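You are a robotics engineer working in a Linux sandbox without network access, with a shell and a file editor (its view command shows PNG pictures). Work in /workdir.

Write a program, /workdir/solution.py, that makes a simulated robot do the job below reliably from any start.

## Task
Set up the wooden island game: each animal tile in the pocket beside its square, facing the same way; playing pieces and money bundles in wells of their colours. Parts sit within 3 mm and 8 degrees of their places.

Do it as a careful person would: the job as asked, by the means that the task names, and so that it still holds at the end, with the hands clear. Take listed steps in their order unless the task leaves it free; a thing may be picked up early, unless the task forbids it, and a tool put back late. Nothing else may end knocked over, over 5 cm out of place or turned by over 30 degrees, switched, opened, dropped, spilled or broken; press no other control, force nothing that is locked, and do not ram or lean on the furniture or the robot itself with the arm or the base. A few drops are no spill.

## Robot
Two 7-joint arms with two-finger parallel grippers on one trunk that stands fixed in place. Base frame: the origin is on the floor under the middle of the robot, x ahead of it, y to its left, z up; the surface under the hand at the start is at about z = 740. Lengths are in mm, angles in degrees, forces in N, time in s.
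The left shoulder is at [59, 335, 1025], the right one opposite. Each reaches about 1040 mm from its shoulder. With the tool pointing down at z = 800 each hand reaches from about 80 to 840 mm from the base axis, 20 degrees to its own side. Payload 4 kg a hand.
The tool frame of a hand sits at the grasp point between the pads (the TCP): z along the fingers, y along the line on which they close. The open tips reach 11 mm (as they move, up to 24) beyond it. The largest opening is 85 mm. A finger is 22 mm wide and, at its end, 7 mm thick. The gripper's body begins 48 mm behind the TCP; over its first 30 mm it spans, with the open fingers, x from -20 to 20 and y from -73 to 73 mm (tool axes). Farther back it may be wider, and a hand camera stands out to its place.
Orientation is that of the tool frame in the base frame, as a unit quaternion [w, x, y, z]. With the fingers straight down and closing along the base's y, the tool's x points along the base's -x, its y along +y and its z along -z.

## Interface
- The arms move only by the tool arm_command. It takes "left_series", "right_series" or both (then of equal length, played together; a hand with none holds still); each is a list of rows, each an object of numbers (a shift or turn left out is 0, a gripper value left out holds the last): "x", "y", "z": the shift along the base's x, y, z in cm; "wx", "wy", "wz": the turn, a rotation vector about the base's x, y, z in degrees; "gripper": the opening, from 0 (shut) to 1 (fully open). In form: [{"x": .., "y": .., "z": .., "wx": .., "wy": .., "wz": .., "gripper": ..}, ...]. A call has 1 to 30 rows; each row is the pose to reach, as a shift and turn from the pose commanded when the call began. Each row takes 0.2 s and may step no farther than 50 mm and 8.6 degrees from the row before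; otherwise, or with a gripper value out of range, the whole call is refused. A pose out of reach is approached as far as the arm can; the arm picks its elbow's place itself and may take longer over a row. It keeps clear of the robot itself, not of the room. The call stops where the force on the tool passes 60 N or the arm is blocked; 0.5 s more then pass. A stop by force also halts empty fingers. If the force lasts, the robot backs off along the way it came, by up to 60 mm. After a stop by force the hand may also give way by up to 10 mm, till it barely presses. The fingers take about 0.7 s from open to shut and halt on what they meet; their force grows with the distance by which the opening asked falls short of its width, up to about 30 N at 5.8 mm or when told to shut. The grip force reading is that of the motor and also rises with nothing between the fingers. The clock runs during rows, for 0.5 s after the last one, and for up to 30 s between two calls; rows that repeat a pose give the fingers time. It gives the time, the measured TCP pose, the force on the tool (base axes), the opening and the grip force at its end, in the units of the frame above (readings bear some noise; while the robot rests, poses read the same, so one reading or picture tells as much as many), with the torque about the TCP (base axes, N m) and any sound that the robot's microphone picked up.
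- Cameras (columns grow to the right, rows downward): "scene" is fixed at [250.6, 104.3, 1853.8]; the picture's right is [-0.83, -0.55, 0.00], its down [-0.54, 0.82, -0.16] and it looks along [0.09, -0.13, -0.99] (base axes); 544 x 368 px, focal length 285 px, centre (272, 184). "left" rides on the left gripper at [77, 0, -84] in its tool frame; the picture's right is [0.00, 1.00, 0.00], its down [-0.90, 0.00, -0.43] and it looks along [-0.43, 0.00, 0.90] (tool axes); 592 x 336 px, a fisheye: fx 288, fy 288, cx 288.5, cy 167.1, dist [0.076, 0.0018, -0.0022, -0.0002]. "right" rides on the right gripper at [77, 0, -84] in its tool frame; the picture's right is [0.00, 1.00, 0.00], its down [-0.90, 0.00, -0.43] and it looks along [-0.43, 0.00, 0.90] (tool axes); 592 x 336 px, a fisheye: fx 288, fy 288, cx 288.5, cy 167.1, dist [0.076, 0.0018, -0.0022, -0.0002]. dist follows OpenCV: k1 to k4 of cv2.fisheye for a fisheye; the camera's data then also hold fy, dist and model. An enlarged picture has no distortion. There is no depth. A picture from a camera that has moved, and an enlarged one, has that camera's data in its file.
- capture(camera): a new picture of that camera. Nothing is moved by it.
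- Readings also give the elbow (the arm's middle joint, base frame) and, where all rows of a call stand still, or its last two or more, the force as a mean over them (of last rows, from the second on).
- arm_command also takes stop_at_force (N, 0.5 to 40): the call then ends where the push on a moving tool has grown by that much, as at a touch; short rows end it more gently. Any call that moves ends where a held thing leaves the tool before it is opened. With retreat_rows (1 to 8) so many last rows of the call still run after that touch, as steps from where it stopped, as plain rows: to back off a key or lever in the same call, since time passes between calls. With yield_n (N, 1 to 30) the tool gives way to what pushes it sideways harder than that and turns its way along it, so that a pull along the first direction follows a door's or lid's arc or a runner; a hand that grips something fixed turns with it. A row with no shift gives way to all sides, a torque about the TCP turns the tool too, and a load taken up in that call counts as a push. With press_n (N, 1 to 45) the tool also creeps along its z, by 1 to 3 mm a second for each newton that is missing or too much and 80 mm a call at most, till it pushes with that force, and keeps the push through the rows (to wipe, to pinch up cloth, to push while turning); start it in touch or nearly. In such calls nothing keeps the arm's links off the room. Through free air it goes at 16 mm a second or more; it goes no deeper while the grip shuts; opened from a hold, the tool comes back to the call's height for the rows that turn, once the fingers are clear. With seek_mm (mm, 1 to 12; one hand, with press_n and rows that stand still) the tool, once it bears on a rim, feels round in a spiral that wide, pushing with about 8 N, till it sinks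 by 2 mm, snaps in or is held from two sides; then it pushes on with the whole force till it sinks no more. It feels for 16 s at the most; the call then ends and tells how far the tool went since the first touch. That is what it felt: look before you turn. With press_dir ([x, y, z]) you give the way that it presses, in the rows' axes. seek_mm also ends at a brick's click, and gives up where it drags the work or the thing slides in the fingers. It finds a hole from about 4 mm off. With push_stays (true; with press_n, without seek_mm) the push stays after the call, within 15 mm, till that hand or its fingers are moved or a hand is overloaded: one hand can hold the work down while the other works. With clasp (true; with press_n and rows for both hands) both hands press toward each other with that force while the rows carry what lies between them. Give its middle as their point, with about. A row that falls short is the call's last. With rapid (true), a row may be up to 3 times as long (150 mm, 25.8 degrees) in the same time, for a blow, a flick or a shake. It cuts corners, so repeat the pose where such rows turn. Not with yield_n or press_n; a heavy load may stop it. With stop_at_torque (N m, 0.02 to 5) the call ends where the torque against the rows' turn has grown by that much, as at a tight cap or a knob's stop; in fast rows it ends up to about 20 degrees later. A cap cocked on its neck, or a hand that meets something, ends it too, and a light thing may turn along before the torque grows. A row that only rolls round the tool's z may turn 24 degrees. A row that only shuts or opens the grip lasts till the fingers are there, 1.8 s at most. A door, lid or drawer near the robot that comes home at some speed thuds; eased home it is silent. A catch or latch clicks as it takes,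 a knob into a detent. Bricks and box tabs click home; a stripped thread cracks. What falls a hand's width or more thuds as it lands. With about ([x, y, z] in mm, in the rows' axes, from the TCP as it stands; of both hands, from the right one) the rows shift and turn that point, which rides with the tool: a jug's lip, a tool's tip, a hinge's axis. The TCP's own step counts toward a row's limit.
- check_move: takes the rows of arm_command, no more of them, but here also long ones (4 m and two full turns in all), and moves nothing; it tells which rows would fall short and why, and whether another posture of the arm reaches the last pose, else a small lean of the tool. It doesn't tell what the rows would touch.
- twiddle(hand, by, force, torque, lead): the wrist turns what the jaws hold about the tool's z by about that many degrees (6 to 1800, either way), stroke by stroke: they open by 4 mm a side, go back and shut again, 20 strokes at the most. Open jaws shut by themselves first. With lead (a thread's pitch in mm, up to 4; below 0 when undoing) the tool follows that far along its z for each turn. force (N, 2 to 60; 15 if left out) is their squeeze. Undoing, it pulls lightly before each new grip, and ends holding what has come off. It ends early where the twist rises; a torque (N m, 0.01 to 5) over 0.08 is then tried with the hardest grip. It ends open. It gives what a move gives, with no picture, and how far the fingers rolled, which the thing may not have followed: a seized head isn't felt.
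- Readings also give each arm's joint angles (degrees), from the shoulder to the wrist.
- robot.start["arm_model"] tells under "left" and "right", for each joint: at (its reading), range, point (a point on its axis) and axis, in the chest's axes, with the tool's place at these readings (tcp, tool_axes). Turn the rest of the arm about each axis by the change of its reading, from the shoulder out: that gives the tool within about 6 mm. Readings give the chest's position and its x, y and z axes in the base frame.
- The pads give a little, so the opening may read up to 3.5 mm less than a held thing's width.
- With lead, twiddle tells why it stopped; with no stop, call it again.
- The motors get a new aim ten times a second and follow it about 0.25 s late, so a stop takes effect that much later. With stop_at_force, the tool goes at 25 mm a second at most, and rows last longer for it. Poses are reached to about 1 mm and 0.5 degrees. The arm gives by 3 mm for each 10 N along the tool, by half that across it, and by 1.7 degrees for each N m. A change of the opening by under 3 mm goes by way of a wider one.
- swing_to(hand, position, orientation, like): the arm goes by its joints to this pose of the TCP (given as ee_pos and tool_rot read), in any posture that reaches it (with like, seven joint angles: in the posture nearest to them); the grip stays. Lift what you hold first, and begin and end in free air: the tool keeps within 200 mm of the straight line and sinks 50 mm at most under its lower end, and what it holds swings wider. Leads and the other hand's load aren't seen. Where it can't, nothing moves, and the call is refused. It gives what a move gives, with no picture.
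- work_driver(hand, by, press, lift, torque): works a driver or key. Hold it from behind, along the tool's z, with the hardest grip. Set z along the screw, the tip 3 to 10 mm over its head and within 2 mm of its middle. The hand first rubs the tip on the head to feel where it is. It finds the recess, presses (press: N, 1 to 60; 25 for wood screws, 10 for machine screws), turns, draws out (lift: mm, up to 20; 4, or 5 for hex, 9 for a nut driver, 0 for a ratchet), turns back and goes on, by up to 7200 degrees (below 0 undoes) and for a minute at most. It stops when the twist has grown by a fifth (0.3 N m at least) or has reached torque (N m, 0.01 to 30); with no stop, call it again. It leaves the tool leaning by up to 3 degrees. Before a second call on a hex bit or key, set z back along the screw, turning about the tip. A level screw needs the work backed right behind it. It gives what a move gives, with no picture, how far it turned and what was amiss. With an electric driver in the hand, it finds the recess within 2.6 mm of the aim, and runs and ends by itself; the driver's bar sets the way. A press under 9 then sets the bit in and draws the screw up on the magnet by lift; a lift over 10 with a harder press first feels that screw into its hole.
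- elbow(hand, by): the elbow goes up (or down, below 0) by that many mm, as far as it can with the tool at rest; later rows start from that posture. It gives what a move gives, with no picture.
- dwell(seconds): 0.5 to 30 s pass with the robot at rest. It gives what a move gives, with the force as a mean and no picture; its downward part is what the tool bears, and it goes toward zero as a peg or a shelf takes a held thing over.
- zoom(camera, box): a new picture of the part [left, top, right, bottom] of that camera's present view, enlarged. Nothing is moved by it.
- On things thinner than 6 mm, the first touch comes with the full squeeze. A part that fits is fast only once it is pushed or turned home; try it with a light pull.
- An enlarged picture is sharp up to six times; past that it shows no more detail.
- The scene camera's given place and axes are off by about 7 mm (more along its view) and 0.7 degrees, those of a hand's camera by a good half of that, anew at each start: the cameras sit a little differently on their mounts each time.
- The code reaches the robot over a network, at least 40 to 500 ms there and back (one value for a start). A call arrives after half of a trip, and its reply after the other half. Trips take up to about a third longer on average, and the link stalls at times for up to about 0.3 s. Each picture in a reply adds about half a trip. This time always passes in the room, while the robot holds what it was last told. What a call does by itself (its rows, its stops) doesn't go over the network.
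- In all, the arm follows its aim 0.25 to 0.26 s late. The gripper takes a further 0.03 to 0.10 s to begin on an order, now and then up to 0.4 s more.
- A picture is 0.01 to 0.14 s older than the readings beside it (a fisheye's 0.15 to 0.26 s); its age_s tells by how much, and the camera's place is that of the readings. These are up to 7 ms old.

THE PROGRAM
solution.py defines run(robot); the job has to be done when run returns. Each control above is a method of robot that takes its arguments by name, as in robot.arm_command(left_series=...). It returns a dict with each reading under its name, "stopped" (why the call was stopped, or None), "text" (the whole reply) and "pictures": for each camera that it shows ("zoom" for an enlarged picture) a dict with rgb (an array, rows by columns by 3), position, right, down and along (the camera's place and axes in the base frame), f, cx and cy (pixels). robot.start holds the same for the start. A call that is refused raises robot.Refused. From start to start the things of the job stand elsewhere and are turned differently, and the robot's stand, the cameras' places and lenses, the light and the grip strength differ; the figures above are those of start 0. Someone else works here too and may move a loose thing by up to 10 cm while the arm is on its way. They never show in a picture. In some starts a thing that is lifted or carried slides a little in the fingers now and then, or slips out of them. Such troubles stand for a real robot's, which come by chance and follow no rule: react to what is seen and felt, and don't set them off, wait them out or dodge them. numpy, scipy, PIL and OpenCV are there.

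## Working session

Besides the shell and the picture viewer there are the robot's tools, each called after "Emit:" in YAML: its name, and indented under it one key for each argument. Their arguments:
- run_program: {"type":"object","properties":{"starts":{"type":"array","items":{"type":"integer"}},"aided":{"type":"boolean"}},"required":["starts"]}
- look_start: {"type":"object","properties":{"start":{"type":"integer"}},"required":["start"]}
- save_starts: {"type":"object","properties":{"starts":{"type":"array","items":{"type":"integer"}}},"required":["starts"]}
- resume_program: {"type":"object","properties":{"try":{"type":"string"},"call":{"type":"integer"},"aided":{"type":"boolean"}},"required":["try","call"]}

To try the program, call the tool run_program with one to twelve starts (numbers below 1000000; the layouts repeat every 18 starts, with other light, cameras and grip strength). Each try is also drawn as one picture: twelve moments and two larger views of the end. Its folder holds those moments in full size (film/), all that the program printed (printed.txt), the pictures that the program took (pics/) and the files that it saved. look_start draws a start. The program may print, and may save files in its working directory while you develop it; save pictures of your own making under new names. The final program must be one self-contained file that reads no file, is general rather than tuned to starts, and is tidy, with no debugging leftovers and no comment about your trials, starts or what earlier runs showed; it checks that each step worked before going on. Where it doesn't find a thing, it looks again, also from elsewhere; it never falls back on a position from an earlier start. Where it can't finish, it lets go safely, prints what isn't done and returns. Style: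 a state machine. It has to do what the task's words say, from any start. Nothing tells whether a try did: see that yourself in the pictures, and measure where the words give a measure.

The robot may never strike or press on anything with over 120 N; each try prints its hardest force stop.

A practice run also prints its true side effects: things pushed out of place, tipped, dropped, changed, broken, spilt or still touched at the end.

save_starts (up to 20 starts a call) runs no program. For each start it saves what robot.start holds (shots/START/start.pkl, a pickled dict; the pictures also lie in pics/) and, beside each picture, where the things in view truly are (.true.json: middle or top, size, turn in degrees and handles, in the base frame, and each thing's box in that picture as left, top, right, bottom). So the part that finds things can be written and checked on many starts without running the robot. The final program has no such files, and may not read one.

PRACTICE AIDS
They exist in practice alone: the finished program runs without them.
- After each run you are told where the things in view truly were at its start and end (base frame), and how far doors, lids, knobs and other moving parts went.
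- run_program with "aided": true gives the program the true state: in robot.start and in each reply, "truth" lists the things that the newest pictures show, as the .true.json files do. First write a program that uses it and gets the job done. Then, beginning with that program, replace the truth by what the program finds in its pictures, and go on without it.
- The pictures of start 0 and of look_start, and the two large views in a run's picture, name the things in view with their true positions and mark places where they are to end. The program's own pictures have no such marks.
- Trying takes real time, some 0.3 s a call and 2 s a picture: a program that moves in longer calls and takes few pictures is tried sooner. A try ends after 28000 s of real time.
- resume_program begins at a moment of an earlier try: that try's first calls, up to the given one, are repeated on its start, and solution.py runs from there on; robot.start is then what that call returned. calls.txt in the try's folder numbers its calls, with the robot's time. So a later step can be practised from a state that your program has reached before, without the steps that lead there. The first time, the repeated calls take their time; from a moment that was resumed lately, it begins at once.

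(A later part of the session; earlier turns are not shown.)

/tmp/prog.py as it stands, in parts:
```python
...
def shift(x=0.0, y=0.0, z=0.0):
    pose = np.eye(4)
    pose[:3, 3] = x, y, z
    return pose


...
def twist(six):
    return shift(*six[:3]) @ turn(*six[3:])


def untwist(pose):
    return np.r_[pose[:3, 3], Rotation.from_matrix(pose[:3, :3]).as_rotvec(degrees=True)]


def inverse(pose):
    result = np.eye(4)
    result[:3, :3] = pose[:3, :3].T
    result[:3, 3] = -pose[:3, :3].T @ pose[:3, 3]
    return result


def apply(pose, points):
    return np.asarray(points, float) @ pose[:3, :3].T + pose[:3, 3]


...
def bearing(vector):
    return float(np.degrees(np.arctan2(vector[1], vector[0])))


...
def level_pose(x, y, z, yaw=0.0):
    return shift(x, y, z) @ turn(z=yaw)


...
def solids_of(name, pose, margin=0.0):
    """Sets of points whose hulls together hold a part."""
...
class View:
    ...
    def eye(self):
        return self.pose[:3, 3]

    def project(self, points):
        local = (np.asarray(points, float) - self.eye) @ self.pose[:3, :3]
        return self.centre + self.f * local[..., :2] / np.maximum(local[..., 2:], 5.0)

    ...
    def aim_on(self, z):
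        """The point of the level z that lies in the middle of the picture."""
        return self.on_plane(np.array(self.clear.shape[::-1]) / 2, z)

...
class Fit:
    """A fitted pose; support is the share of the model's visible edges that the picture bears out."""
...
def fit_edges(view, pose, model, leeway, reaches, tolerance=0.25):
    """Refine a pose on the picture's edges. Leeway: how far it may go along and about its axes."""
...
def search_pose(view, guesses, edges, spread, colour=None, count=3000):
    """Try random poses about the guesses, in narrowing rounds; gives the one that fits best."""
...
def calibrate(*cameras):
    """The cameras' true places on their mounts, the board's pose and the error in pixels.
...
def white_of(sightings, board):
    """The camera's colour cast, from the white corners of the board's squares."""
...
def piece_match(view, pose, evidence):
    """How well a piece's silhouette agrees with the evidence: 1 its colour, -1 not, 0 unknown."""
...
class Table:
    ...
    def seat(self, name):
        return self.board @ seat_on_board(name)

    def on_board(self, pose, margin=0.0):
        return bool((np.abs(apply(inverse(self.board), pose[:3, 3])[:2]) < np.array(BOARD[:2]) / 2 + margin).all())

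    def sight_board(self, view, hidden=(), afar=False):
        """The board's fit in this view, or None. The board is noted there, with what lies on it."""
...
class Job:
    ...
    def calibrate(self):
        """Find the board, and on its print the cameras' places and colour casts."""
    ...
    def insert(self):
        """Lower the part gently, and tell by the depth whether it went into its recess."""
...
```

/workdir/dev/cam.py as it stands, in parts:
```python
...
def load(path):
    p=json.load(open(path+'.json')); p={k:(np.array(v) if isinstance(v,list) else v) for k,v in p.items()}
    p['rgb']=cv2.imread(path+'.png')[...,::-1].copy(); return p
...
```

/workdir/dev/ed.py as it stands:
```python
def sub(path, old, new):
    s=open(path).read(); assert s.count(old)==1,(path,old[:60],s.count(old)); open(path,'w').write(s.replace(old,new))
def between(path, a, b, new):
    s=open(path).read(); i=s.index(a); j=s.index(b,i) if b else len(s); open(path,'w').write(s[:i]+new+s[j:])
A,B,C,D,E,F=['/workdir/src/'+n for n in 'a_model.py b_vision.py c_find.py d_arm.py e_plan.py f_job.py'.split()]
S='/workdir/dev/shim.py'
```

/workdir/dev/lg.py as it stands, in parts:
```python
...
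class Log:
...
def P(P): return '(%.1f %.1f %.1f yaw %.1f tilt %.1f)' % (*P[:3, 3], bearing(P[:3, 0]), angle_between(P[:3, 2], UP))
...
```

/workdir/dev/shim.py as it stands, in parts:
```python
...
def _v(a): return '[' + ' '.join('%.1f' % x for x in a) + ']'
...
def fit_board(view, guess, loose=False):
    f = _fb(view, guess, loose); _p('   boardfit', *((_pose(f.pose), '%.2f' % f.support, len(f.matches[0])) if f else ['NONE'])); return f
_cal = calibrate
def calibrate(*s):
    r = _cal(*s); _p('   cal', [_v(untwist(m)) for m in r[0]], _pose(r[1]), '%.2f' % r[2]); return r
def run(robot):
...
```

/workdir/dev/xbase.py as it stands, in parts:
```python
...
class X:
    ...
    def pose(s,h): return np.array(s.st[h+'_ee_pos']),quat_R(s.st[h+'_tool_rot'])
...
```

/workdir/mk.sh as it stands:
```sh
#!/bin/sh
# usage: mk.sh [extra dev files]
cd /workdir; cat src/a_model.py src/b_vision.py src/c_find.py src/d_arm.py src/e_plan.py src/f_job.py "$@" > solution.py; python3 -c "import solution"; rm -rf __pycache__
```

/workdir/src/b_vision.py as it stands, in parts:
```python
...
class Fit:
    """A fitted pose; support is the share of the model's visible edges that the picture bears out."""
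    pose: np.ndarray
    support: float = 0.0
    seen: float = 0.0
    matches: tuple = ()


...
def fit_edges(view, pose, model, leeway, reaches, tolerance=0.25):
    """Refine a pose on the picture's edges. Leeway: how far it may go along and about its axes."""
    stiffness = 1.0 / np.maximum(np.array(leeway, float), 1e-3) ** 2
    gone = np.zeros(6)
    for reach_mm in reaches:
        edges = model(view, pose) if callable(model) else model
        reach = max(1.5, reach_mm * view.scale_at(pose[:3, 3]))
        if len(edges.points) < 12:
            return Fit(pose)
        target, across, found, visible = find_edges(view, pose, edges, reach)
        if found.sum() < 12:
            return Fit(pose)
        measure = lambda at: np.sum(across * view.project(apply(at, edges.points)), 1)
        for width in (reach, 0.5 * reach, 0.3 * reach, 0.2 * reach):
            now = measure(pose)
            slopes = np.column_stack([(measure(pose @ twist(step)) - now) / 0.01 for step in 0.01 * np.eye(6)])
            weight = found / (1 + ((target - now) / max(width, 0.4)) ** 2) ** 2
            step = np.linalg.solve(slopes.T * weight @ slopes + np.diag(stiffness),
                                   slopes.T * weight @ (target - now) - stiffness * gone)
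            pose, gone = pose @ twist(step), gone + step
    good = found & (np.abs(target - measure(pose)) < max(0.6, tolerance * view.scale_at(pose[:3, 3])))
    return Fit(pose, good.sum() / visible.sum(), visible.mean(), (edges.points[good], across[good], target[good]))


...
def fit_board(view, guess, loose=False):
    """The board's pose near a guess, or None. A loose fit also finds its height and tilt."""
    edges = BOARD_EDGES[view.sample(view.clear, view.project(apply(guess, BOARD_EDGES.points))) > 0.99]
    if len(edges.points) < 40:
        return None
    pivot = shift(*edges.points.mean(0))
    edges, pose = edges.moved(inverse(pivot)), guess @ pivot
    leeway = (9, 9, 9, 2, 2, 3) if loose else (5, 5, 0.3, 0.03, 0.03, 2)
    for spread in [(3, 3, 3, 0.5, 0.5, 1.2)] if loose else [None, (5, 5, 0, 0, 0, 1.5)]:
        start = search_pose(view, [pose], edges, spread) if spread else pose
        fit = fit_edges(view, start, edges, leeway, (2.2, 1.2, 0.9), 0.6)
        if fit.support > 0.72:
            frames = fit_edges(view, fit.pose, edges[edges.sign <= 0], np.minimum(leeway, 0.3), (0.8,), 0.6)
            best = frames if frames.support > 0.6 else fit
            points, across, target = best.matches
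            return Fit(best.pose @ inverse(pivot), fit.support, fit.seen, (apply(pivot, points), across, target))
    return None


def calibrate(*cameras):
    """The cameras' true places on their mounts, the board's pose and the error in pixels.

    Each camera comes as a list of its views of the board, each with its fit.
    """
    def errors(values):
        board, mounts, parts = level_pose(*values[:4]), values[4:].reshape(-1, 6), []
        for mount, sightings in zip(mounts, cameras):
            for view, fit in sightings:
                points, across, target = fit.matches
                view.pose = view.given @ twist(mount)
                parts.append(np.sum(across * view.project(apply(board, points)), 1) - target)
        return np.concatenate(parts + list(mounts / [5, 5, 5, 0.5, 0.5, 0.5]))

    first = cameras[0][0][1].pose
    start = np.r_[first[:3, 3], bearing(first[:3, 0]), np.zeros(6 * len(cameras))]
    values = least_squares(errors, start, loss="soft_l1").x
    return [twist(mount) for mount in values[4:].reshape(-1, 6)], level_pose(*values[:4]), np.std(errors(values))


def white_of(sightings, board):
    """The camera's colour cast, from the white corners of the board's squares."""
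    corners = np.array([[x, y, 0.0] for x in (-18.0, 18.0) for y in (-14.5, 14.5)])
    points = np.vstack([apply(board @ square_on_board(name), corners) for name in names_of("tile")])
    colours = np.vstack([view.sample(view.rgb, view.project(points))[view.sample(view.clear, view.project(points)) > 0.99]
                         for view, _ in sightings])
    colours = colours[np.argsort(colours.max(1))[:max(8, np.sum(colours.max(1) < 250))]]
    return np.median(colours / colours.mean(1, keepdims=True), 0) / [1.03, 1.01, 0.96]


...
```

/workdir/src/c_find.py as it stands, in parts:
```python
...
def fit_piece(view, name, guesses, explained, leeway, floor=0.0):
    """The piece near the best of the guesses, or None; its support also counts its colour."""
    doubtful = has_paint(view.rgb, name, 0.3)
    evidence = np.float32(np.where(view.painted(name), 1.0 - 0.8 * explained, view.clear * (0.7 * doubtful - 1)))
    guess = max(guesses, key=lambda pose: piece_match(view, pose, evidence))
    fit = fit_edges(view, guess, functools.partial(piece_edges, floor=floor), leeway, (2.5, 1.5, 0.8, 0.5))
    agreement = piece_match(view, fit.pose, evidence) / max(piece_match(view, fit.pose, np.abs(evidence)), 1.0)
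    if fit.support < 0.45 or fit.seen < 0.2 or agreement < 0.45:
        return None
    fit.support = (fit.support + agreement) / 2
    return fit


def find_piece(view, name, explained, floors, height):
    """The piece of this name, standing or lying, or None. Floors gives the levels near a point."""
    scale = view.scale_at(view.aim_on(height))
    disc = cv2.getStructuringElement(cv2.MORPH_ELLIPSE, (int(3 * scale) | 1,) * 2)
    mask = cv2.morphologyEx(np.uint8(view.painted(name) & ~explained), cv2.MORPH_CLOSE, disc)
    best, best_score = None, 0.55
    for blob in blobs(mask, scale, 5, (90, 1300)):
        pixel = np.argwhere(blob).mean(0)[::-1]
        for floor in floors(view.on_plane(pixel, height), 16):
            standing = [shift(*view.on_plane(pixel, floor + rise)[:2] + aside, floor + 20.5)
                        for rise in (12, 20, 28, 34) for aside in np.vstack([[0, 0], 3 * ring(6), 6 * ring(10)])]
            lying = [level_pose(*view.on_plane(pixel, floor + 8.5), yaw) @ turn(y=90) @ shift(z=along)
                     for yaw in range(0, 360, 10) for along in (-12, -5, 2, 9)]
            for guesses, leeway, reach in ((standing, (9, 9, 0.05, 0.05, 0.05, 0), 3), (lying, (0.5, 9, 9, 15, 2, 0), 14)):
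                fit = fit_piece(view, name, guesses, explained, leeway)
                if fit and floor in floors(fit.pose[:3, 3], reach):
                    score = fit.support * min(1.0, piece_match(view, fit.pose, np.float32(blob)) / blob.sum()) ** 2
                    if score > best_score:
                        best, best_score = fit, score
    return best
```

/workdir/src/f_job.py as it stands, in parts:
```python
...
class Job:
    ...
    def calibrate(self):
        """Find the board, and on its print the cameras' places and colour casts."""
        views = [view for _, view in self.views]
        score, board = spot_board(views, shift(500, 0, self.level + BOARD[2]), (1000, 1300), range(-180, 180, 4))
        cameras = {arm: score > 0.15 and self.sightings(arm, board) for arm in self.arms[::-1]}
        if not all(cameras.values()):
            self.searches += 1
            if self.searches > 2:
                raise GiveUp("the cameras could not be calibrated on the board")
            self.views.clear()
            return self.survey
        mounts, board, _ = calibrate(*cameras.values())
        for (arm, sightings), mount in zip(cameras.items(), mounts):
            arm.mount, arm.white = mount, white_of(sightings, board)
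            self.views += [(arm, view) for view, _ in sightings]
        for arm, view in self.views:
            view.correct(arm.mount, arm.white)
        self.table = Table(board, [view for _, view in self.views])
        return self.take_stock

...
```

View /workdir/pics/s1.png

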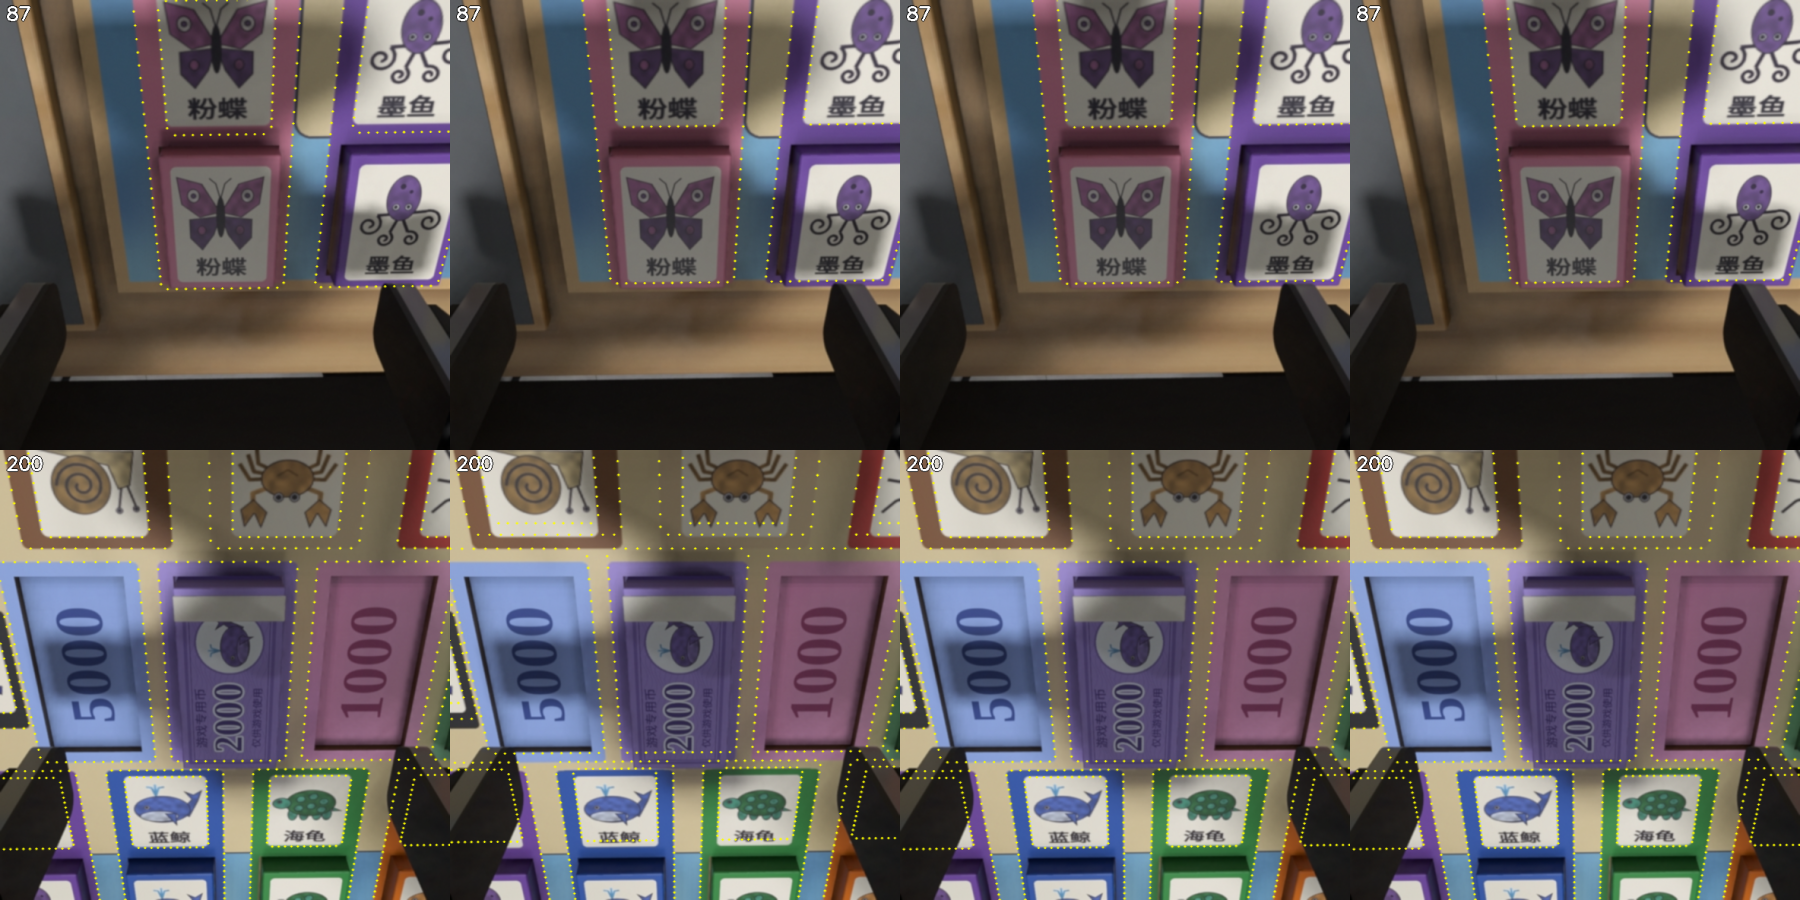

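```bash
cd /workdir; cat > /tmp/e1.py <<'EOF'
from ed import *
sub(B,'''    """A fitted pose; support is the share of the model's visible edges that the picture bears out."""
    pose: np.ndarray
    support: float = 0.0
    seen: float = 0.0
    matches: tuple = ()
''','''    """A fitted pose. Support is the share of the model's visible edges that the picture bears out,
    and firmness is that share in the direction where it is least."""
    pose: np.ndarray
    support: float = 0.0
    seen: float = 0.0
    firmness: float = 0.0
    matches: tuple = ()
''')
sub(B,'''    return Fit(pose, good.sum() / visible.sum(), visible.mean(), (edges.points[good], across[good], target[good]))
''','''    shares = np.linalg.solve(across[visible].T @ across[visible] + np.eye(2), across[good].T @ across[good])
    return Fit(pose, good.sum() / visible.sum(), visible.mean(), np.linalg.eigvals(shares).real.min(),
               (edges.points[good], across[good], target[good]))
''')
between(B,"    for spread in [(3, 3, 3, 0.5","def calibrate",'''    best = Fit(pose)
    for spread in [(3, 3, 3, 0.5, 0.5, 1.2)] if loose else [None, (2, 2, 0, 0, 0, 0.5), (5, 5, 0, 0, 0, 1.5)]:
        if best.firmness < 0.8:
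            start = search_pose(view, [pose], edges, spread) if spread else pose
            best = max(best, fit_edges(view, start, edges, leeway, (2.2, 1.2, 0.9), 0.6), key=lambda fit: fit.firmness)
    if best.firmness < 0.66:
        return None
    frames = fit_edges(view, best.pose, edges[edges.sign <= 0], np.minimum(leeway, 0.3), (0.8,), 0.6)
    final = frames if frames.support > 0.6 else best
    points, across, target = final.matches
    return replace(best, pose=final.pose @ inverse(pivot), matches=(apply(pivot, points), across, target))


''')
between(B,"def calibrate","def white_of",'''def calibrate(sightings):
    """A camera's true place on its mount, the board's pose and the error in pixels, from views with fits."""
    def errors(values):
        board, parts = level_pose(*values[:4]), [values[4:] / [5, 5, 5, 0.5, 0.5, 0.5]]
        for view, fit in sightings:
            points, across, target = fit.matches
            view.pose = view.given @ twist(values[4:])
            parts.append(np.sum(across * view.project(apply(board, points)), 1) - target)
        return np.concatenate(parts)

    first = sightings[0][1].pose
    values = least_squares(errors, np.r_[first[:3, 3], bearing(first[:3, 0]), np.zeros(6)], loss="soft_l1").x
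    return twist(values[4:]), level_pose(*values[:4]), np.std(errors(values))


''')
between(C,"    guess = max(guesses, key=lambda pose: piece_match","def find_piece",'''    guesses = sorted(guesses, key=lambda pose: -piece_match(view, pose, evidence))
    model, fits = functools.partial(piece_edges, floor=floor), []
    for guess in guesses[:4]:
        fit = fit_edges(view, guess, model, leeway, (2.5, 1.5, 0.8, 0.5))
        agreement = piece_match(view, fit.pose, evidence) / max(piece_match(view, fit.pose, np.abs(evidence)), 1.0)
        if fit.support > 0.45 and fit.seen > 0.2 and agreement > 0.45:
            fits.append(replace(fit, support=(fit.support + agreement) / 2))
        if fit.support > 0.8 or agreement < 0.2:
            break
    return max(fits, key=lambda fit: fit.support, default=None)


''')
sub(F,'''        mounts, board, _ = calibrate(*cameras.values())
        for (arm, sightings), mount in zip(cameras.items(), mounts):
            arm.mount, arm.white = mount, white_of(sightings, board)
            self.views += [(arm, view) for view, _ in sightings]
''','''        boards = []
        for arm, sightings in cameras.items():
            arm.mount, board, _ = calibrate(sightings)
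            arm.white = white_of(sightings, board)
            boards.append(board)
            self.views += [(arm, view) for view, _ in sightings]
        board = boards[0] @ twist(untwist(inverse(boards[0]) @ boards[1]) / 2)
''')
sub(S,"""[_v(untwist(m)) for m in r[0]]""","""_v(untwist(r[0]))""")
sub(S,"""'%.2f' % f.support, len(f.matches[0]))""","""'%.2f %.2f' % (f.support, f.firmness), len(f.matches[0]))""")
EOF
PYTHONPATH=dev python3 /tmp/e1.py; grep -n "Fit(" src/*.py; python3 /tmp/o2.py | grep -v "^[0-9]\.[0-9]"; cat > /tmp/o4.py <<'EOF'
import sys,time; sys.path.insert(0,'/workdir/dev')
from lg import *
L=Log(9)
T=pickle.load(open('/tmp/T9.pkl','rb'))
b0=T.board.copy()
cur=b0
for i,r in enumerate(L.recs):
    if i<14: continue
    v=L.view(i)
    a=v.aim_on(755)
    if not T.on_board(shift(*a),-5): continue
    T.parts={n:T.seat(n) for n in r['done']}
    hid=[]
    if r['held'] is not None: hid=solids_of(r['name'], r['tool']@r['held'],2.0)
    f=T.sight_board(v,hid)
    print(i,r['side'],r['name'],r['held'] is not None, f and (P(f.pose),'%.2f %.2f'%(f.support,f.firmness),len(f.matches[0])))
EOF
python3 /tmp/o4.py | awk '{print substr($0,1,130)}' | head -150
```

```text
src/b_vision.py:257:            return Fit(pose)
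src/b_vision.py:260:            return Fit(pose)
src/b_vision.py:271:    return Fit(pose, good.sum() / visible.sum(), visible.mean(), np.linalg.eigvals(shares).real.min(),
src/b_vision.py:376:    best = Fit(pose)
src/c_find.py:113:    fit = Fit(pose, 1.0, view.shows(apply(pose, edges.points)))
src/c_find.py:133:                if fit.support > found.get(name, Fit(None, 0.7)).support:
125 ('(468.0 12.6 754.8 yaw -0.6 tilt 0.0)', np.float64(0.9104938271604939))
    red playing piece (402.5 -130.9 763.6 yaw -5.4 tilt 88.8) 0.6887825214574962
126 ('(468.1 12.4 755.1 yaw -0.6 tilt 0.0)', np.float64(0.9736842105263158))
127 ('(468.3 12.4 755.0 yaw -0.6 tilt 0.0)', np.float64(0.9548440065681445))
151 ('(468.7 14.5 755.3 yaw -1.0 tilt 0.0)', np.float64(0.9408602150537635))
    green playing piece (327.7 -110.7 775.8 yaw -0.0 tilt 0.0) 0.6115916271706313
    red playing piece (402.5 -128.5 763.6 yaw 177.0 tilt 92.7) 0.6612815024389078
152 ('(466.6 15.6 755.4 yaw -1.1 tilt 0.0)', np.float64(0.863849765258216))
    red playing piece (400.5 -127.8 763.5 yaw -179.3 tilt 94.7) 0.6240060625100788
157 ('(467.1 15.4 755.4 yaw -1.2 tilt 0.0)', np.float64(0.8061224489795918))
    red playing piece (400.6 -127.9 763.5 yaw 0.7 tilt 88.4) 0.7118762666978671
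158 ('(467.0 15.8 755.4 yaw -1.2 tilt 0.0)', np.float64(0.912568306010929))
    blue playing piece (338.2 -166.5 775.8 yaw -0.0 tilt 0.0) 0.62405557596584
    green playing piece (335.6 -122.4 775.8 yaw 0.0 tilt 0.0) 0.566701546701762
    red playing piece (400.3 -127.2 763.5 yaw -158.6 tilt 90.1) 0.718766706157935
213 ('(462.9 17.4 755.1 yaw -0.3 tilt 0.0)', np.float64(0.8917647058823529))
    red playing piece (399.1 -126.7 763.7 yaw 8.0 tilt 88.9) 0.7006009455790588
14 right teal starfish tile False ('(463.2 19.1 755.3 yaw 0.1 tilt 0.0)', '0.96 0.95', 991)
15 right teal starfish tile False ('(463.2 19.7 755.3 yaw 0.2 tilt 0.0)', '0.95 0.95', 1073)
18 left teal starfish tile False ('(462.7 20.0 755.7 yaw -0.2 tilt 0.0)', '0.97 0.96', 831)
21 left teal starfish tile False ('(462.8 19.7 755.6 yaw -0.2 tilt 0.0)', '0.98 0.94', 509)
34 left teal starfish tile False ('(462.7 19.7 755.8 yaw -0.2 tilt 0.0)', '0.97 0.96', 972)
37 left teal starfish tile False ('(463.7 19.9 755.6 yaw -0.2 tilt 0.0)', '0.97 0.97', 1028)
45 right black hen tile True ('(464.1 19.7 755.1 yaw 0.2 tilt 0.0)', '0.92 0.88', 79)
46 right black hen tile False ('(463.6 19.6 755.3 yaw 0.2 tilt 0.0)', '0.97 0.93', 201)
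50 left beige crab tile True ('(463.2 20.5 755.3 yaw -0.1 tilt 0.0)', '0.91 0.87', 159)
51 left beige crab tile False ('(463.2 20.1 755.6 yaw -0.1 tilt 0.0)', '0.88 0.79', 149)
52 left beige crab tile False ('(463.3 20.5 755.6 yaw -0.1 tilt 0.0)', '0.91 0.86', 207)
53 left beige crab tile False ('(463.1 20.6 755.5 yaw -0.2 tilt 0.0)', '0.91 0.86', 343)
54 left beige crab tile False ('(463.5 20.6 755.4 yaw -0.2 tilt 0.0)', '0.89 0.85', 233)
55 left beige crab tile True ('(463.4 20.6 755.4 yaw -0.2 tilt 0.0)', '0.92 0.88', 158)
56 left beige crab tile False ('(463.5 20.3 755.6 yaw -0.1 tilt 0.0)', '0.91 0.85', 160)
57 left beige crab tile False ('(463.3 20.3 755.4 yaw -0.2 tilt 0.0)', '0.92 0.90', 334)
58 left beige crab tile False ('(463.4 20.5 755.3 yaw -0.2 tilt 0.0)', '0.89 0.86', 228)
59 left beige crab tile True ('(463.2 20.6 755.6 yaw -0.2 tilt 0.0)', '0.92 0.90', 158)
60 left beige crab tile False ('(463.6 20.3 755.6 yaw -0.2 tilt 0.0)', '0.88 0.86', 150)
62 right purple squid tile True ('(463.2 19.4 755.0 yaw 0.1 tilt 0.0)', '0.99 0.96', 191)
63 right purple squid tile False ('(463.1 19.6 755.2 yaw 0.1 tilt 0.0)', '0.91 0.85', 221)
65 right blue whale tile True ('(463.3 19.9 755.1 yaw 0.1 tilt 0.0)', '1.00 0.99', 207)
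66 right blue whale tile False ('(463.8 19.9 754.8 yaw 0.2 tilt 0.0)', '0.99 0.95', 132)
68 left orange carp tile True ('(463.2 20.1 755.4 yaw -0.1 tilt 0.0)', '1.00 0.99', 212)
69 left orange carp tile False ('(463.4 19.7 755.7 yaw -0.2 tilt 0.0)', '0.95 0.82', 132)
71 left grey heron tile True ('(463.9 20.2 755.6 yaw -0.2 tilt 0.0)', '0.94 0.91', 126)
72 left grey heron tile False ('(463.9 20.2 755.8 yaw -0.2 tilt 0.0)', '1.00 0.99', 229)
76 right green turtle tile True ('(463.2 19.5 755.1 yaw 0.1 tilt 0.0)', '0.98 0.96', 157)
77 right green turtle tile False ('(464.2 19.7 754.9 yaw 0.1 tilt 0.0)', '0.99 0.94', 117)
79 right yellow fish tile True ('(462.8 19.3 754.9 yaw 0.1 tilt 0.0)', '1.00 0.98', 88)
80 right yellow fish tile False ('(462.9 18.9 755.0 yaw 0.2 tilt 0.0)', '1.00 0.99', 166)
82 right red beetle tile True ('(463.3 19.1 755.0 yaw 0.1 tilt 0.0)', '0.89 0.87', 133)
83 right red beetle tile False ('(463.1 19.0 755.1 yaw 0.1 tilt 0.0)', '0.92 0.87', 161)
86 left pink moth tile True ('(462.9 19.9 755.5 yaw -0.2 tilt 0.0)', '1.00 0.99', 84)
87 left pink moth tile False ('(460.3 18.6 755.3 yaw -0.7 tilt 0.0)', '0.91 0.84', 92)
88 left pink moth tile False ('(464.5 18.6 755.3 yaw -0.7 tilt 0.0)', '0.94 0.84', 117)
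89 left pink moth tile True ('(465.1 18.7 755.4 yaw -0.6 tilt 0.0)', '0.98 0.91', 88)
90 left pink moth tile False None
91 left pink moth tile False ('(469.2 14.3 755.5 yaw -1.0 tilt 0.0)', '0.89 0.79', 106)
92 left pink moth tile True ('(469.3 14.2 755.2 yaw -0.9 tilt 0.0)', '0.98 0.90', 76)
93 left pink moth tile False ('(469.4 14.3 755.5 yaw -0.9 tilt 0.0)', '0.89 0.82', 76)
94 left pink moth tile False ('(469.2 14.2 755.3 yaw -1.0 tilt 0.0)', '0.91 0.88', 88)
95 left pink moth tile True ('(469.7 14.3 755.4 yaw -0.9 tilt 0.0)', '0.98 0.88', 84)
96 left pink moth tile False None
98 left brown snail tile True ('(469.4 15.0 755.8 yaw -0.9 tilt 0.0)', '0.84 0.82', 133)
99 left brown snail tile False ('(469.5 14.9 755.6 yaw -0.9 tilt 0.0)', '0.79 0.76', 79)
100 left brown snail tile False ('(469.6 15.0 755.5 yaw -0.9 tilt 0.0)', '0.80 0.77', 126)
101 left brown snail tile True ('(469.6 14.9 755.7 yaw -0.9 tilt 0.0)', '0.82 0.78', 101)
102 left brown snail tile False ('(469.5 14.8 755.6 yaw -0.9 tilt 0.0)', '0.78 0.75', 79)
103 left brown snail tile False ('(469.9 15.0 755.6 yaw -0.9 tilt 0.0)', '0.80 0.78', 116)
104 left brown snail tile True ('(469.5 15.1 755.5 yaw -0.9 tilt 0.0)', '0.83 0.81', 99)
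105 left brown snail tile False ('(469.5 14.9 755.7 yaw -0.9 tilt 0.0)', '0.78 0.75', 77)
106 left brown snail tile False ('(469.6 15.1 755.5 yaw -0.9 tilt 0.0)', '0.80 0.77', 119)
107 left brown snail tile True ('(469.7 15.0 755.6 yaw -0.9 tilt 0.0)', '0.82 0.78', 103)
108 left brown snail tile False ('(469.7 14.8 755.6 yaw -0.9 tilt 0.0)', '0.79 0.76', 79)
109 left teal starfish tile False ('(469.8 14.4 755.7 yaw -0.9 tilt 0.0)', '0.95 0.93', 725)
113 right teal starfish tile False ('(469.3 13.6 755.0 yaw -0.7 tilt 0.0)', '0.93 0.92', 451)
114 right teal starfish tile False ('(469.9 13.8 754.9 yaw -0.6 tilt 0.0)', '0.94 0.93', 865)
118 left teal starfish tile True ('(470.0 15.1 755.5 yaw -0.9 tilt 0.0)', '0.98 0.93', 90)
119 left teal starfish tile False ('(470.3 15.1 755.5 yaw -0.9 tilt 0.0)', '0.96 0.92', 243)
124 right red playing piece True ('(469.0 14.4 754.9 yaw -0.6 tilt 0.0)', '0.97 0.93', 199)
125 right red playing piece False ('(467.9 12.6 754.8 yaw -0.6 tilt 0.0)', '0.98 0.96', 216)
126 right red playing piece False ('(468.1 12.5 755.0 yaw -0.6 tilt 0.0)', '0.97 0.96', 516)
127 right red playing piece False ('(468.3 12.5 754.9 yaw -0.6 tilt 0.0)', '0.96 0.94', 612)
128 right red playing piece False ('(468.3 12.5 755.0 yaw -0.6 tilt 0.0)', '0.94 0.94', 853)
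130 right red playing piece False ('(468.2 11.8 755.0 yaw -0.6 tilt 0.0)', '0.97 0.96', 727)
132 left red playing piece False ('(468.3 12.4 755.6 yaw -0.9 tilt 0.0)', '0.95 0.94', 581)
133 left red playing piece False ('(468.2 13.0 755.5 yaw -0.9 tilt 0.0)', '0.94 0.94', 702)
145 left blue playing piece True ('(468.7 13.0 755.4 yaw -0.9 tilt 0.0)', '0.93 0.88', 105)
146 left blue playing piece False ('(468.6 14.7 755.4 yaw -0.9 tilt 0.0)', '0.93 0.87', 121)
147 left brown snail tile False ('(468.0 15.4 755.5 yaw -0.9 tilt 0.0)', '0.81 0.78', 144)
148 left brown snail tile True ('(468.1 15.1 755.5 yaw -0.9 tilt 0.0)', '0.83 0.80', 112)
149 left brown snail tile False ('(468.1 15.3 755.6 yaw -0.9 tilt 0.0)', '0.80 0.77', 90)
151 left green playing piece True ('(468.8 14.4 755.3 yaw -1.0 tilt 0.0)', '0.96 0.91', 135)
152 left green playing piece False ('(466.6 15.6 755.5 yaw -1.1 tilt 0.0)', '0.90 0.83', 140)
153 left pink moth tile False ('(466.2 15.3 755.1 yaw -1.2 tilt 0.0)', '0.88 0.79', 76)
154 left pink moth tile True ('(466.5 15.1 755.3 yaw -1.2 tilt 0.0)', '0.98 0.88', 84)
155 left pink moth tile False None
157 left yellow playing piece True ('(466.9 15.6 755.3 yaw -1.1 tilt 0.0)', '0.97 0.93', 113)
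158 left yellow playing piece False ('(467.0 15.8 755.4 yaw -1.2 tilt 0.0)', '0.94 0.91', 138)
159 right teal starfish tile False ('(466.5 14.6 755.1 yaw -0.9 tilt 0.0)', '1.00 0.99', 193)
160 right teal starfish tile True ('(466.2 14.6 755.1 yaw -0.9 tilt 0.0)', '0.95 0.92', 136)
161 right teal starfish tile False ('(465.6 15.2 755.4 yaw -0.9 tilt 0.0)', '0.88 0.82', 95)
163 right green money bundle True ('(466.0 15.1 755.2 yaw -0.9 tilt 0.0)', '0.95 0.94', 243)
164 right green money bundle False ('(467.2 15.0 755.1 yaw -0.5 tilt 0.0)', '0.97 0.96', 303)
165 right green money bundle False ('(467.3 15.1 755.0 yaw -0.5 tilt 0.0)', '0.96 0.93', 408)
166 right green money bundle False ('(467.4 15.1 754.7 yaw -0.5 tilt 0.0)', '0.95 0.94', 707)
167 right green money bundle False ('(467.5 15.1 755.0 yaw -0.5 tilt 0.0)', '0.96 0.95', 862)
168 right green money bundle False ('(467.3 15.4 755.0 yaw -0.5 tilt 0.0)', '0.94 0.94', 739)
169 right green money bundle False ('(467.9 15.0 755.4 yaw -0.5 tilt 0.0)', '0.95 0.95', 770)
186 left green money bundle False ('(467.2 15.8 755.4 yaw -0.8 tilt 0.0)', '0.93 0.93', 430)
189 left green money bundle False ('(468.0 16.0 755.5 yaw -0.8 tilt 0.0)', '0.94 0.94', 820)
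190 left green money bundle False ('(467.0 15.2 755.6 yaw -0.8 tilt 0.0)', '0.98 0.96', 355)
191 left green money bundle False ('(467.8 15.3 755.6 yaw -0.8 tilt 0.0)', '0.96 0.95', 822)
199 right purple money bundle True ('(467.6 15.1 755.1 yaw -0.5 tilt 0.0)', '0.91 0.89', 226)
200 right purple money bundle False ('(463.2 17.6 755.2 yaw -0.3 tilt 0.0)', '0.95 0.90', 329)
201 left brown snail tile False ('(463.1 18.3 755.7 yaw -0.6 tilt 0.0)', '0.84 0.80', 135)
202 left brown snail tile True ('(463.1 18.5 755.8 yaw -0.6 tilt 0.0)', '0.85 0.81', 93)
203 left brown snail tile False ('(463.2 18.3 755.8 yaw -0.6 tilt 0.0)', '0.85 0.76', 70)
205 left blue money bundle True ('(463.0 17.9 755.5 yaw -0.6 tilt 0.0)', '0.94 0.91', 206)
206 left blue money bundle False ('(463.3 18.2 755.4 yaw -0.6 tilt 0.0)', '0.96 0.95', 248)
207 left pink moth tile False ('(462.7 17.8 755.2 yaw -0.6 tilt 0.0)', '0.88 0.78', 117)
208 left pink moth tile True ('(463.1 17.9 755.4 yaw -0.6 tilt 0.0)', '0.98 0.92', 90)
209 left pink moth tile False ('(462.7 17.5 755.7 yaw -0.7 tilt 0.0)', '0.83 0.77', 64)
211 left pink money bundle True ('(463.5 18.1 755.7 yaw -0.6 tilt 0.0)', '0.97 0.95', 260)
212 left pink money bundle False ('(463.4 18.3 755.5 yaw -0.6 tilt 0.0)', '0.94 0.92', 278)
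213 right pink money bundle False ('(462.9 17.3 755.1 yaw -0.3 tilt 0.0)', '0.90 0.86', 411)
214 right pink money bundle False ('(463.2 17.0 755.1 yaw -0.3 tilt 0.0)', '0.96 0.94', 652)
215 right pink money bundle False ('(463.3 17.2 754.9 yaw -0.3 tilt 0.0)', '0.96 0.94', 769)
216 right pink money bundle False ('(463.1 17.4 754.9 yaw -0.3 tilt 0.0)', '0.95 0.94', 743)
219 left pink money bundle False ('(462.9 17.7 755.7 yaw -0.6 tilt 0.0)', '0.92 0.90', 551)
236 left pink money bundle False ('(463.3 18.4 755.6 yaw -0.6 tilt 0.0)', '0.95 0.95', 557)
239 left pink money bundle False ('(463.2 17.4 755.8 yaw -0.6 tilt 0.0)', '0.95 0.94', 712)
241 right pink money bundle False ('(462.9 17.0 754.7 yaw -0.3 tilt 0.0)', '0.91 0.90', 551)
242 right pink money bundle False ('(462.9 17.6 755.0 yaw -0.3 tilt 0.0)', '0.97 0.95', 523)
246 right red playing piece False ('(462.7 17.6 755.1 yaw -0.3 tilt 0.0)', '0.90 0.85', 151)
247 right red playing piece False ('(463.1 17.5 754.8 yaw -0.3 tilt 0.0)', '0.97 0.96', 492)
248 right red playing piece False ('(463.0 17.4 755.0 yaw -0.3 tilt 0.0)', '0.95 0.94', 600)
249 right red playing piece False ('(463.3 17.5 754.9 yaw -0.3 tilt 0.0)', '0.93 0.91', 638)
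251 right red playing piece False ('(463.0 17.1 754.9 yaw -0.3 tilt 0.0)', '0.94 0.94', 586)
253 left red playing piece False ('(463.3 17.6 755.6 yaw -0.6 tilt 0.0)', '0.93 0.90', 430)
255 left red playing piece False ('(463.0 18.2 755.5 yaw -0.6 tilt 0.0)', '0.90 0.88', 361)
264 right teal starfish tile False ('(462.8 16.8 755.0 yaw -0.3 tilt 0.0)', '0.95 0.92', 203)
265 right teal starfish tile True ('(463.0 17.1 755.1 yaw -0.3 tilt 0.0)', '0.96 0.93', 130)
266 right teal starfish tile False ('(463.0 17.2 755.0 yaw -0.4 tilt 0.0)', '0.93 0.90', 93)
270 right green money bundle False ('(462.6 17.3 754.9 yaw -0.3 tilt 0.0)', '0.93 0.91', 465)
272 right green money bundle False ('(463.2 17.4 755.0 yaw -0.3 tilt 0.0)', '0.96 0.95', 787)
278 left green money bundle False ('(462.8 17.6 755.5 yaw -0.6 tilt 0.0)', '0.94 0.93', 387)
288 left pink money bundle False ('(463.6 17.3 755.5 yaw -0.6 tilt 0.0)', '0.96 0.95', 699)
289 left pink money bundle False ('(463.4 17.9 755.5 yaw -0.6 tilt 0.0)', '0.96 0.95', 659)
291 right pink money bundle False ('(462.6 17.8 755.1 yaw -0.2 tilt 0.0)', '0.99 0.97', 354)
292 right pink money bundle False ('(462.8 17.1 754.7 yaw -0.3 tilt 0.0)', '0.93 0.93', 540)
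```

```bash
cd /workdir; sed -i 's/if best.firmness < 0.8:/if best.firmness < 0.88:/' src/b_vision.py; ./mk.sh dev/shim.py
```

```text
(no output)
```

Emit:
run_program:
  starts: [0,6]
  aided: true

```text
start 0: the program ran to its end; ended at 1087 s after 630 calls; force stops 0; side effects: none; picture: runs/010_start0/film.png
truly, at the start (base frame, mm): pink moth tile middle [483.0, 451.0, 746.0], turned -25.0 degrees; purple squid tile middle [475.0, -253.0, 755.0], turned -88.0 degrees; blue whale tile middle [315.0, 293.0, 755.0], turned -92.0 degrees; green turtle tile middle [395.0, -253.0, 755.0], turned -87.0 degrees; orange carp tile middle [382.0, 296.0, 755.0], turned -90.0 degrees; grey heron tile middle [315.0, -253.0, 755.0], turned -89.0 degrees; yellow fish tile middle [516.0, -328.0, 755.0], turned -178.0 degrees; teal starfish tile middle [326.0, 406.0, 755.0], turned 24.0 degrees; red beetle tile middle [459.0, -422.0, 746.0], turned -69.0 degrees; beige crab tile middle [475.0, 293.0, 755.0], turned -93.0 degrees; brown snail tile middle [404.0, 436.0, 746.0], turned 81.0 degrees; black hen tile middle [348.0, -428.0, 746.0], turned 23.0 degrees; red playing piece middle [703.0, -104.0, 760.0], turned 54.0 degrees; yellow playing piece middle [750.0, 255.0, 760.0], turned 97.0 degrees; green playing piece middle [725.0, -16.0, 760.0], turned -7.0 degrees; blue playing piece middle [592.0, 289.0, 769.0], turned 7.0 degrees
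truly, at the end (base frame, mm): pink moth tile middle [337.0, 198.0, 758.0], turned -90.0 degrees; purple squid tile middle [338.0, 136.0, 758.0], turned -90.0 degrees; blue whale tile middle [339.0, 74.0, 758.0], turned -90.0 degrees; green turtle tile middle [338.0, 12.0, 758.0], turned -90.0 degrees; orange carp tile middle [337.0, -51.0, 758.0], turned -90.0 degrees; grey heron tile middle [462.0, -165.0, 758.0], turned 0.0 degrees; yellow fish tile middle [588.0, -157.0, 758.0], turned 90.0 degrees; teal starfish tile middle [587.0, -96.0, 758.0], turned 90.0 degrees; red beetle tile middle [588.0, -34.0, 758.0], turned 90.0 degrees; beige crab tile middle [588.0, 28.0, 758.0], turned 90.0 degrees; brown snail tile middle [588.0, 90.0, 758.0], turned 90.0 degrees; black hen tile middle [463.0, 204.0, 758.0], turned 180.0 degrees; red playing piece middle [378.0, -121.0, 772.0], turned 52.0 degrees; yellow playing piece middle [378.0, -165.0, 772.0], turned 102.0 degrees; green playing piece middle [335.0, -121.0, 772.0], turned -10.0 degrees; blue playing piece middle [334.0, -165.0, 772.0], turned 8.0 degrees
le err [0.3 -0.0 0.2]
1038.7    rows 3 True  off [1.2 -0.9 -0.1] gap 84.5 F [0.5 0.5 0.2]
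1043.0    swing True left [350.0 520.0 1019.7] off [0.2 -0.2 -0.2]
1047.1    swing True right [320.4 -163.0 899.7] off [-0.1 0.4 0.1]
1048.2    rows 3 True  off [0.6 -0.7 2.2] gap 85.2 F [-0.7 0.1 0.0]
1049.3    view 103 right f 536 j [19.4 24.0 -16.6 128.7 14.1 29.1 -47.2]
1049.3    boardfit (464.0 19.2 755.4 yaw -0.1 tilt 0.0) 1.00 0.98 103
1049.3    SEATED blue playing piece err [0.5 -0.5 0.2]
1050.6    rows 2 True  off [-0.8 -0.8 1.1] gap 84.6 F [-0.6 -1.3 0.1]
1052.8    swing True right [326.7 73.4 899.7] off [-0.6 0.6 0.1]
1054.1    rows 4 True  off [1.4 1.7 -0.2] gap 85.1 F [0.2 -0.3 -0.6]
1055.2    view 104 right f 530 j [45.2 41.6 -17.6 96.1 16.7 45.0 -70.4]
1055.2    boardfit (463.8 19.0 755.4 yaw -0.2 tilt 0.0) 1.00 0.97 79
1055.2    SEATED blue whale tile err [-0.0 -0.6 0.2]
1057.6    rows 7 True  off [1.1 1.0 1.1] gap 85.1 F [-0.1 0.4 -0.9]
1058.7    view 105 right f 533 j [39.9 36.8 -17.6 106.6 16.9 39.2 -67.2]
1058.7    boardfit (463.9 18.9 755.5 yaw -0.2 tilt 0.0) 1.00 0.97 79
1058.7    SEATED green turtle tile err [0.8 -0.7 0.2]
1061.2    rows 8 True  off [-0.7 0.8 -1.3] gap 85.1 F [0.3 0.1 1.2]
1062.3    view 106 right f 523 j [28.8 43.5 -17.5 91.7 16.5 47.4 -52.9]
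1062.3    boardfit (463.4 19.2 755.2 yaw -0.2 tilt 0.0) 0.93 0.88 193
1062.3    SEATED pink money bundle 
1063.6    rows 2 True  off [-1.4 -1.4 -1.5] gap 84.6 F [0.6 -0.1 0.3]
1068.2    swing True right [350.0 -520.0 1019.7] off [-0.3 0.3 -0.5]
1071.8    swing True left [326.5 197.5 899.7] off [0.3 0.1 -0.3]
1073.2    rows 4 True  off [-1.7 1.7 0.7] gap 84.5 F [-1.1 -0.7 0.4]
1074.3    view 107 left f 528 j [13.8 25.2 -15.8 132.3 16.6 24.1 -43.5]
1074.3    boardfit (462.6 19.1 756.0 yaw -0.4 tilt 0.0) 0.99 0.92 51
1074.3    SEATED pink moth tile err [1.7 -0.1 0.2]
1075.7    rows 3 True  off [0.8 -0.2 0.6] gap 84.5 F [-0.4 0.3 -0.7]
1078.0    swing True left [450.3 46.1 899.7] off [0.2 -0.9 -0.1]
1079.1    rows 3 True  off [1.7 -0.8 -0.9] gap 84.5 F [-0.3 0.5 -0.1]
1080.2    view 108 left f 529 j [24.4 41.4 -18.0 96.5 16.7 44.8 -49.9]
1080.2    boardfit (463.0 20.1 755.9 yaw -0.4 tilt 0.0) 0.92 0.87 207
1080.2    SEATED purple money bundle 
1080.2 FINISH purple money bundle try 1 #628 real 1794
1082.5    rows 2 True  off [2.5 -0.5 0.5] gap 84.5 F [-0.1 -0.2 0.0]
1086.9    swing True left [350.0 520.0 1019.7] off [0.0 0.0 0.1]
1086.9 END done 20 tries {'yellow playing piece': 1.5} real 1801

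start 6: the program ran to its end; ended at 1188 s after 651 calls; force stops 0; side effects: none; picture: runs/010_start6/film.png
truly, at the start (base frame, mm): pink moth tile middle [474.0, 309.0, 755.0], turned 16.0 degrees; purple squid tile middle [572.0, -301.0, 755.0], turned -140.0 degrees; blue whale tile middle [365.0, 243.0, 755.0], turned -92.0 degrees; green turtle tile middle [404.0, -293.0, 755.0], turned -8.0 degrees; orange carp tile middle [456.0, 236.0, 755.0], turned -173.0 degrees; grey heron tile middle [334.0, -295.0, 755.0], turned -67.0 degrees; yellow fish tile middle [492.0, -468.0, 746.0], turned 99.0 degrees; teal starfish tile middle [365.0, 321.0, 755.0], turned -92.0 degrees; red beetle tile middle [445.0, -381.0, 755.0], turned -92.0 degrees; beige crab tile middle [566.0, 251.0, 755.0], turned 135.0 degrees; brown snail tile middle [362.0, 418.0, 746.0], turned -170.0 degrees; black hen tile middle [341.0, -442.0, 752.0], turned -147.0 degrees; red playing piece middle [740.0, -305.0, 760.0], turned -73.0 degrees; yellow playing piece middle [540.0, 313.0, 769.0], turned -119.0 degrees; green playing piece middle [547.0, -472.0, 748.0], turned 4.0 degrees; blue playing piece middle [743.0, 175.0, 760.0], turned -40.0 degrees
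truly, at the end (base frame, mm): pink moth tile middle [388.0, 148.0, 758.0], turned -90.0 degrees; purple squid tile middle [388.0, 86.0, 758.0], turned -90.0 degrees; blue whale tile middle [388.0, 24.0, 758.0], turned -90.0 degrees; green turtle tile middle [388.0, -38.0, 758.0], turned -90.0 degrees; orange carp tile middle [388.0, -99.0, 758.0], turned -90.0 degrees; grey heron tile middle [513.0, -214.0, 758.0], turned 0.0 degrees; yellow fish tile middle [638.0, -208.0, 758.0], turned 90.0 degrees; teal starfish tile middle [638.0, -146.0, 758.0], turned 90.0 degrees; red beetle tile middle [638.0, -84.0, 758.0], turned 90.0 degrees; beige crab tile middle [638.0, -22.0, 758.0], turned 90.0 degrees; brown snail tile middle [638.0, 40.0, 758.0], turned 90.0 degrees; black hen tile middle [513.0, 155.0, 758.0], turned -180.0 degrees; red playing piece middle [428.0, -171.0, 772.0], turned -75.0 degrees; yellow playing piece middle [428.0, -216.0, 772.0], turned -105.0 degrees; green playing piece middle [547.0, -472.0, 748.0], turned 4.0 degrees; blue playing piece middle [385.0, -215.0, 772.0], turned -42.0 degrees
 True  off [0.0 -1.9 0.6] gap 85.4 F [-0.2 0.0 -0.9]
1140.5    view 108 right f 527 j [31.1 51.6 -18.9 73.6 17.7 57.6 -52.8]
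1140.5    boardfit (512.8 -29.8 755.0 yaw -0.3 tilt 0.0) 0.97 0.95 197
1140.5    NOT SEATED blue money bundle 
1142.1    rows 2 True  off [-0.4 -1.1 1.2] gap 85.4 F [-0.6 0.3 0.1]
1147.7    swing True right [513.3 38.8 899.6] off [0.5 -0.2 0.2]
1148.9    rows 3 True  off [-0.3 -1.8 1.0] gap 85.4 F [0.3 0.5 -0.4]
1150.1    view 109 right f 529 j [31.0 51.1 -15.5 73.4 14.3 57.4 41.4]
1150.1    boardfit (512.6 -30.3 754.6 yaw -0.3 tilt 0.0) 0.97 0.93 213
1150.1    SEATED blue money bundle 
1151.7    rows 2 True  off [1.9 -1.4 1.9] gap 85.4 F [-0.5 -0.2 0.4]
1156.0    swing True right [370.1 -214.6 899.6] off [-0.0 -0.2 -0.0]
1157.3    rows 3 True  off [-0.4 1.3 -0.5] gap 85.4 F [0.2 0.6 -0.3]
1158.5    view 110 right f 527 j [10.4 25.8 -13.2 125.4 11.7 29.9 -32.6]
1158.5    boardfit (514.2 -30.5 755.2 yaw -0.3 tilt 0.0) 1.00 0.98 109
1158.5    SEATED blue playing piece err [-0.8 0.2 0.1]
1159.9    rows 2 True  off [0.5 0.2 1.3] gap 85.4 F [0.6 -0.3 0.5]
1162.3    swing True right [377.1 24.2 899.6] off [-0.2 0.4 0.1]
1163.8    rows 4 True  off [0.8 -1.2 -1.1] gap 85.4 F [0.7 0.7 0.2]
1165.0    view 111 right f 526 j [37.3 40.5 -16.6 98.5 15.9 43.4 -61.8]
1165.0    boardfit (513.1 -30.6 755.1 yaw -0.3 tilt 0.0) 1.00 0.98 78
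1165.0    SEATED blue whale tile err [0.4 0.1 0.1]
1167.5    rows 7 True  off [2.3 0.5 -0.2] gap 85.4 F [-0.3 0.6 0.4]
1168.6    view 112 right f 527 j [31.2 36.6 -16.6 107.2 16.1 38.6 -57.5]
1168.6    boardfit (513.9 -30.8 755.0 yaw -0.4 tilt 0.0) 0.99 0.95 79
1168.6    SEATED green turtle tile err [0.8 0.0 0.1]
1170.3    rows 3 True  off [1.8 0.3 2.2] gap 85.4 F [0.6 -0.5 -1.0]
1175.1    swing True right [350.0 -520.0 1019.6] off [0.1 -0.8 -0.1]
1179.3    swing True left [377.6 148.0 899.6] off [-0.3 -0.3 0.2]
1180.8    rows 4 True  off [0.1 -0.6 0.5] gap 85.3 F [0.8 -0.9 1.0]
1181.9    view 113 left f 531 j [21.0 30.4 -11.8 119.6 11.5 31.2 -41.3]
1181.9    boardfit (513.3 -29.4 756.2 yaw 0.0 tilt 0.0) 0.99 0.94 52
1181.9    SEATED pink moth tile err [0.3 0.5 0.1]
1181.9 FINISH pink moth tile try 1 #649 real 1903
1183.5    rows 3 True  off [-0.8 -0.1 0.6] gap 85.3 F [-0.6 1.1 0.0]
1187.7    swing True left [350.0 520.0 1019.6] off [-0.2 -0.2 0.2]
Not done: the green playing piece was not seen in its place.
1187.7 END done 19 tries {'brown snail tile': 2, 'green playing piece': 8, 'red playing piece': 1.5} real 1910
```

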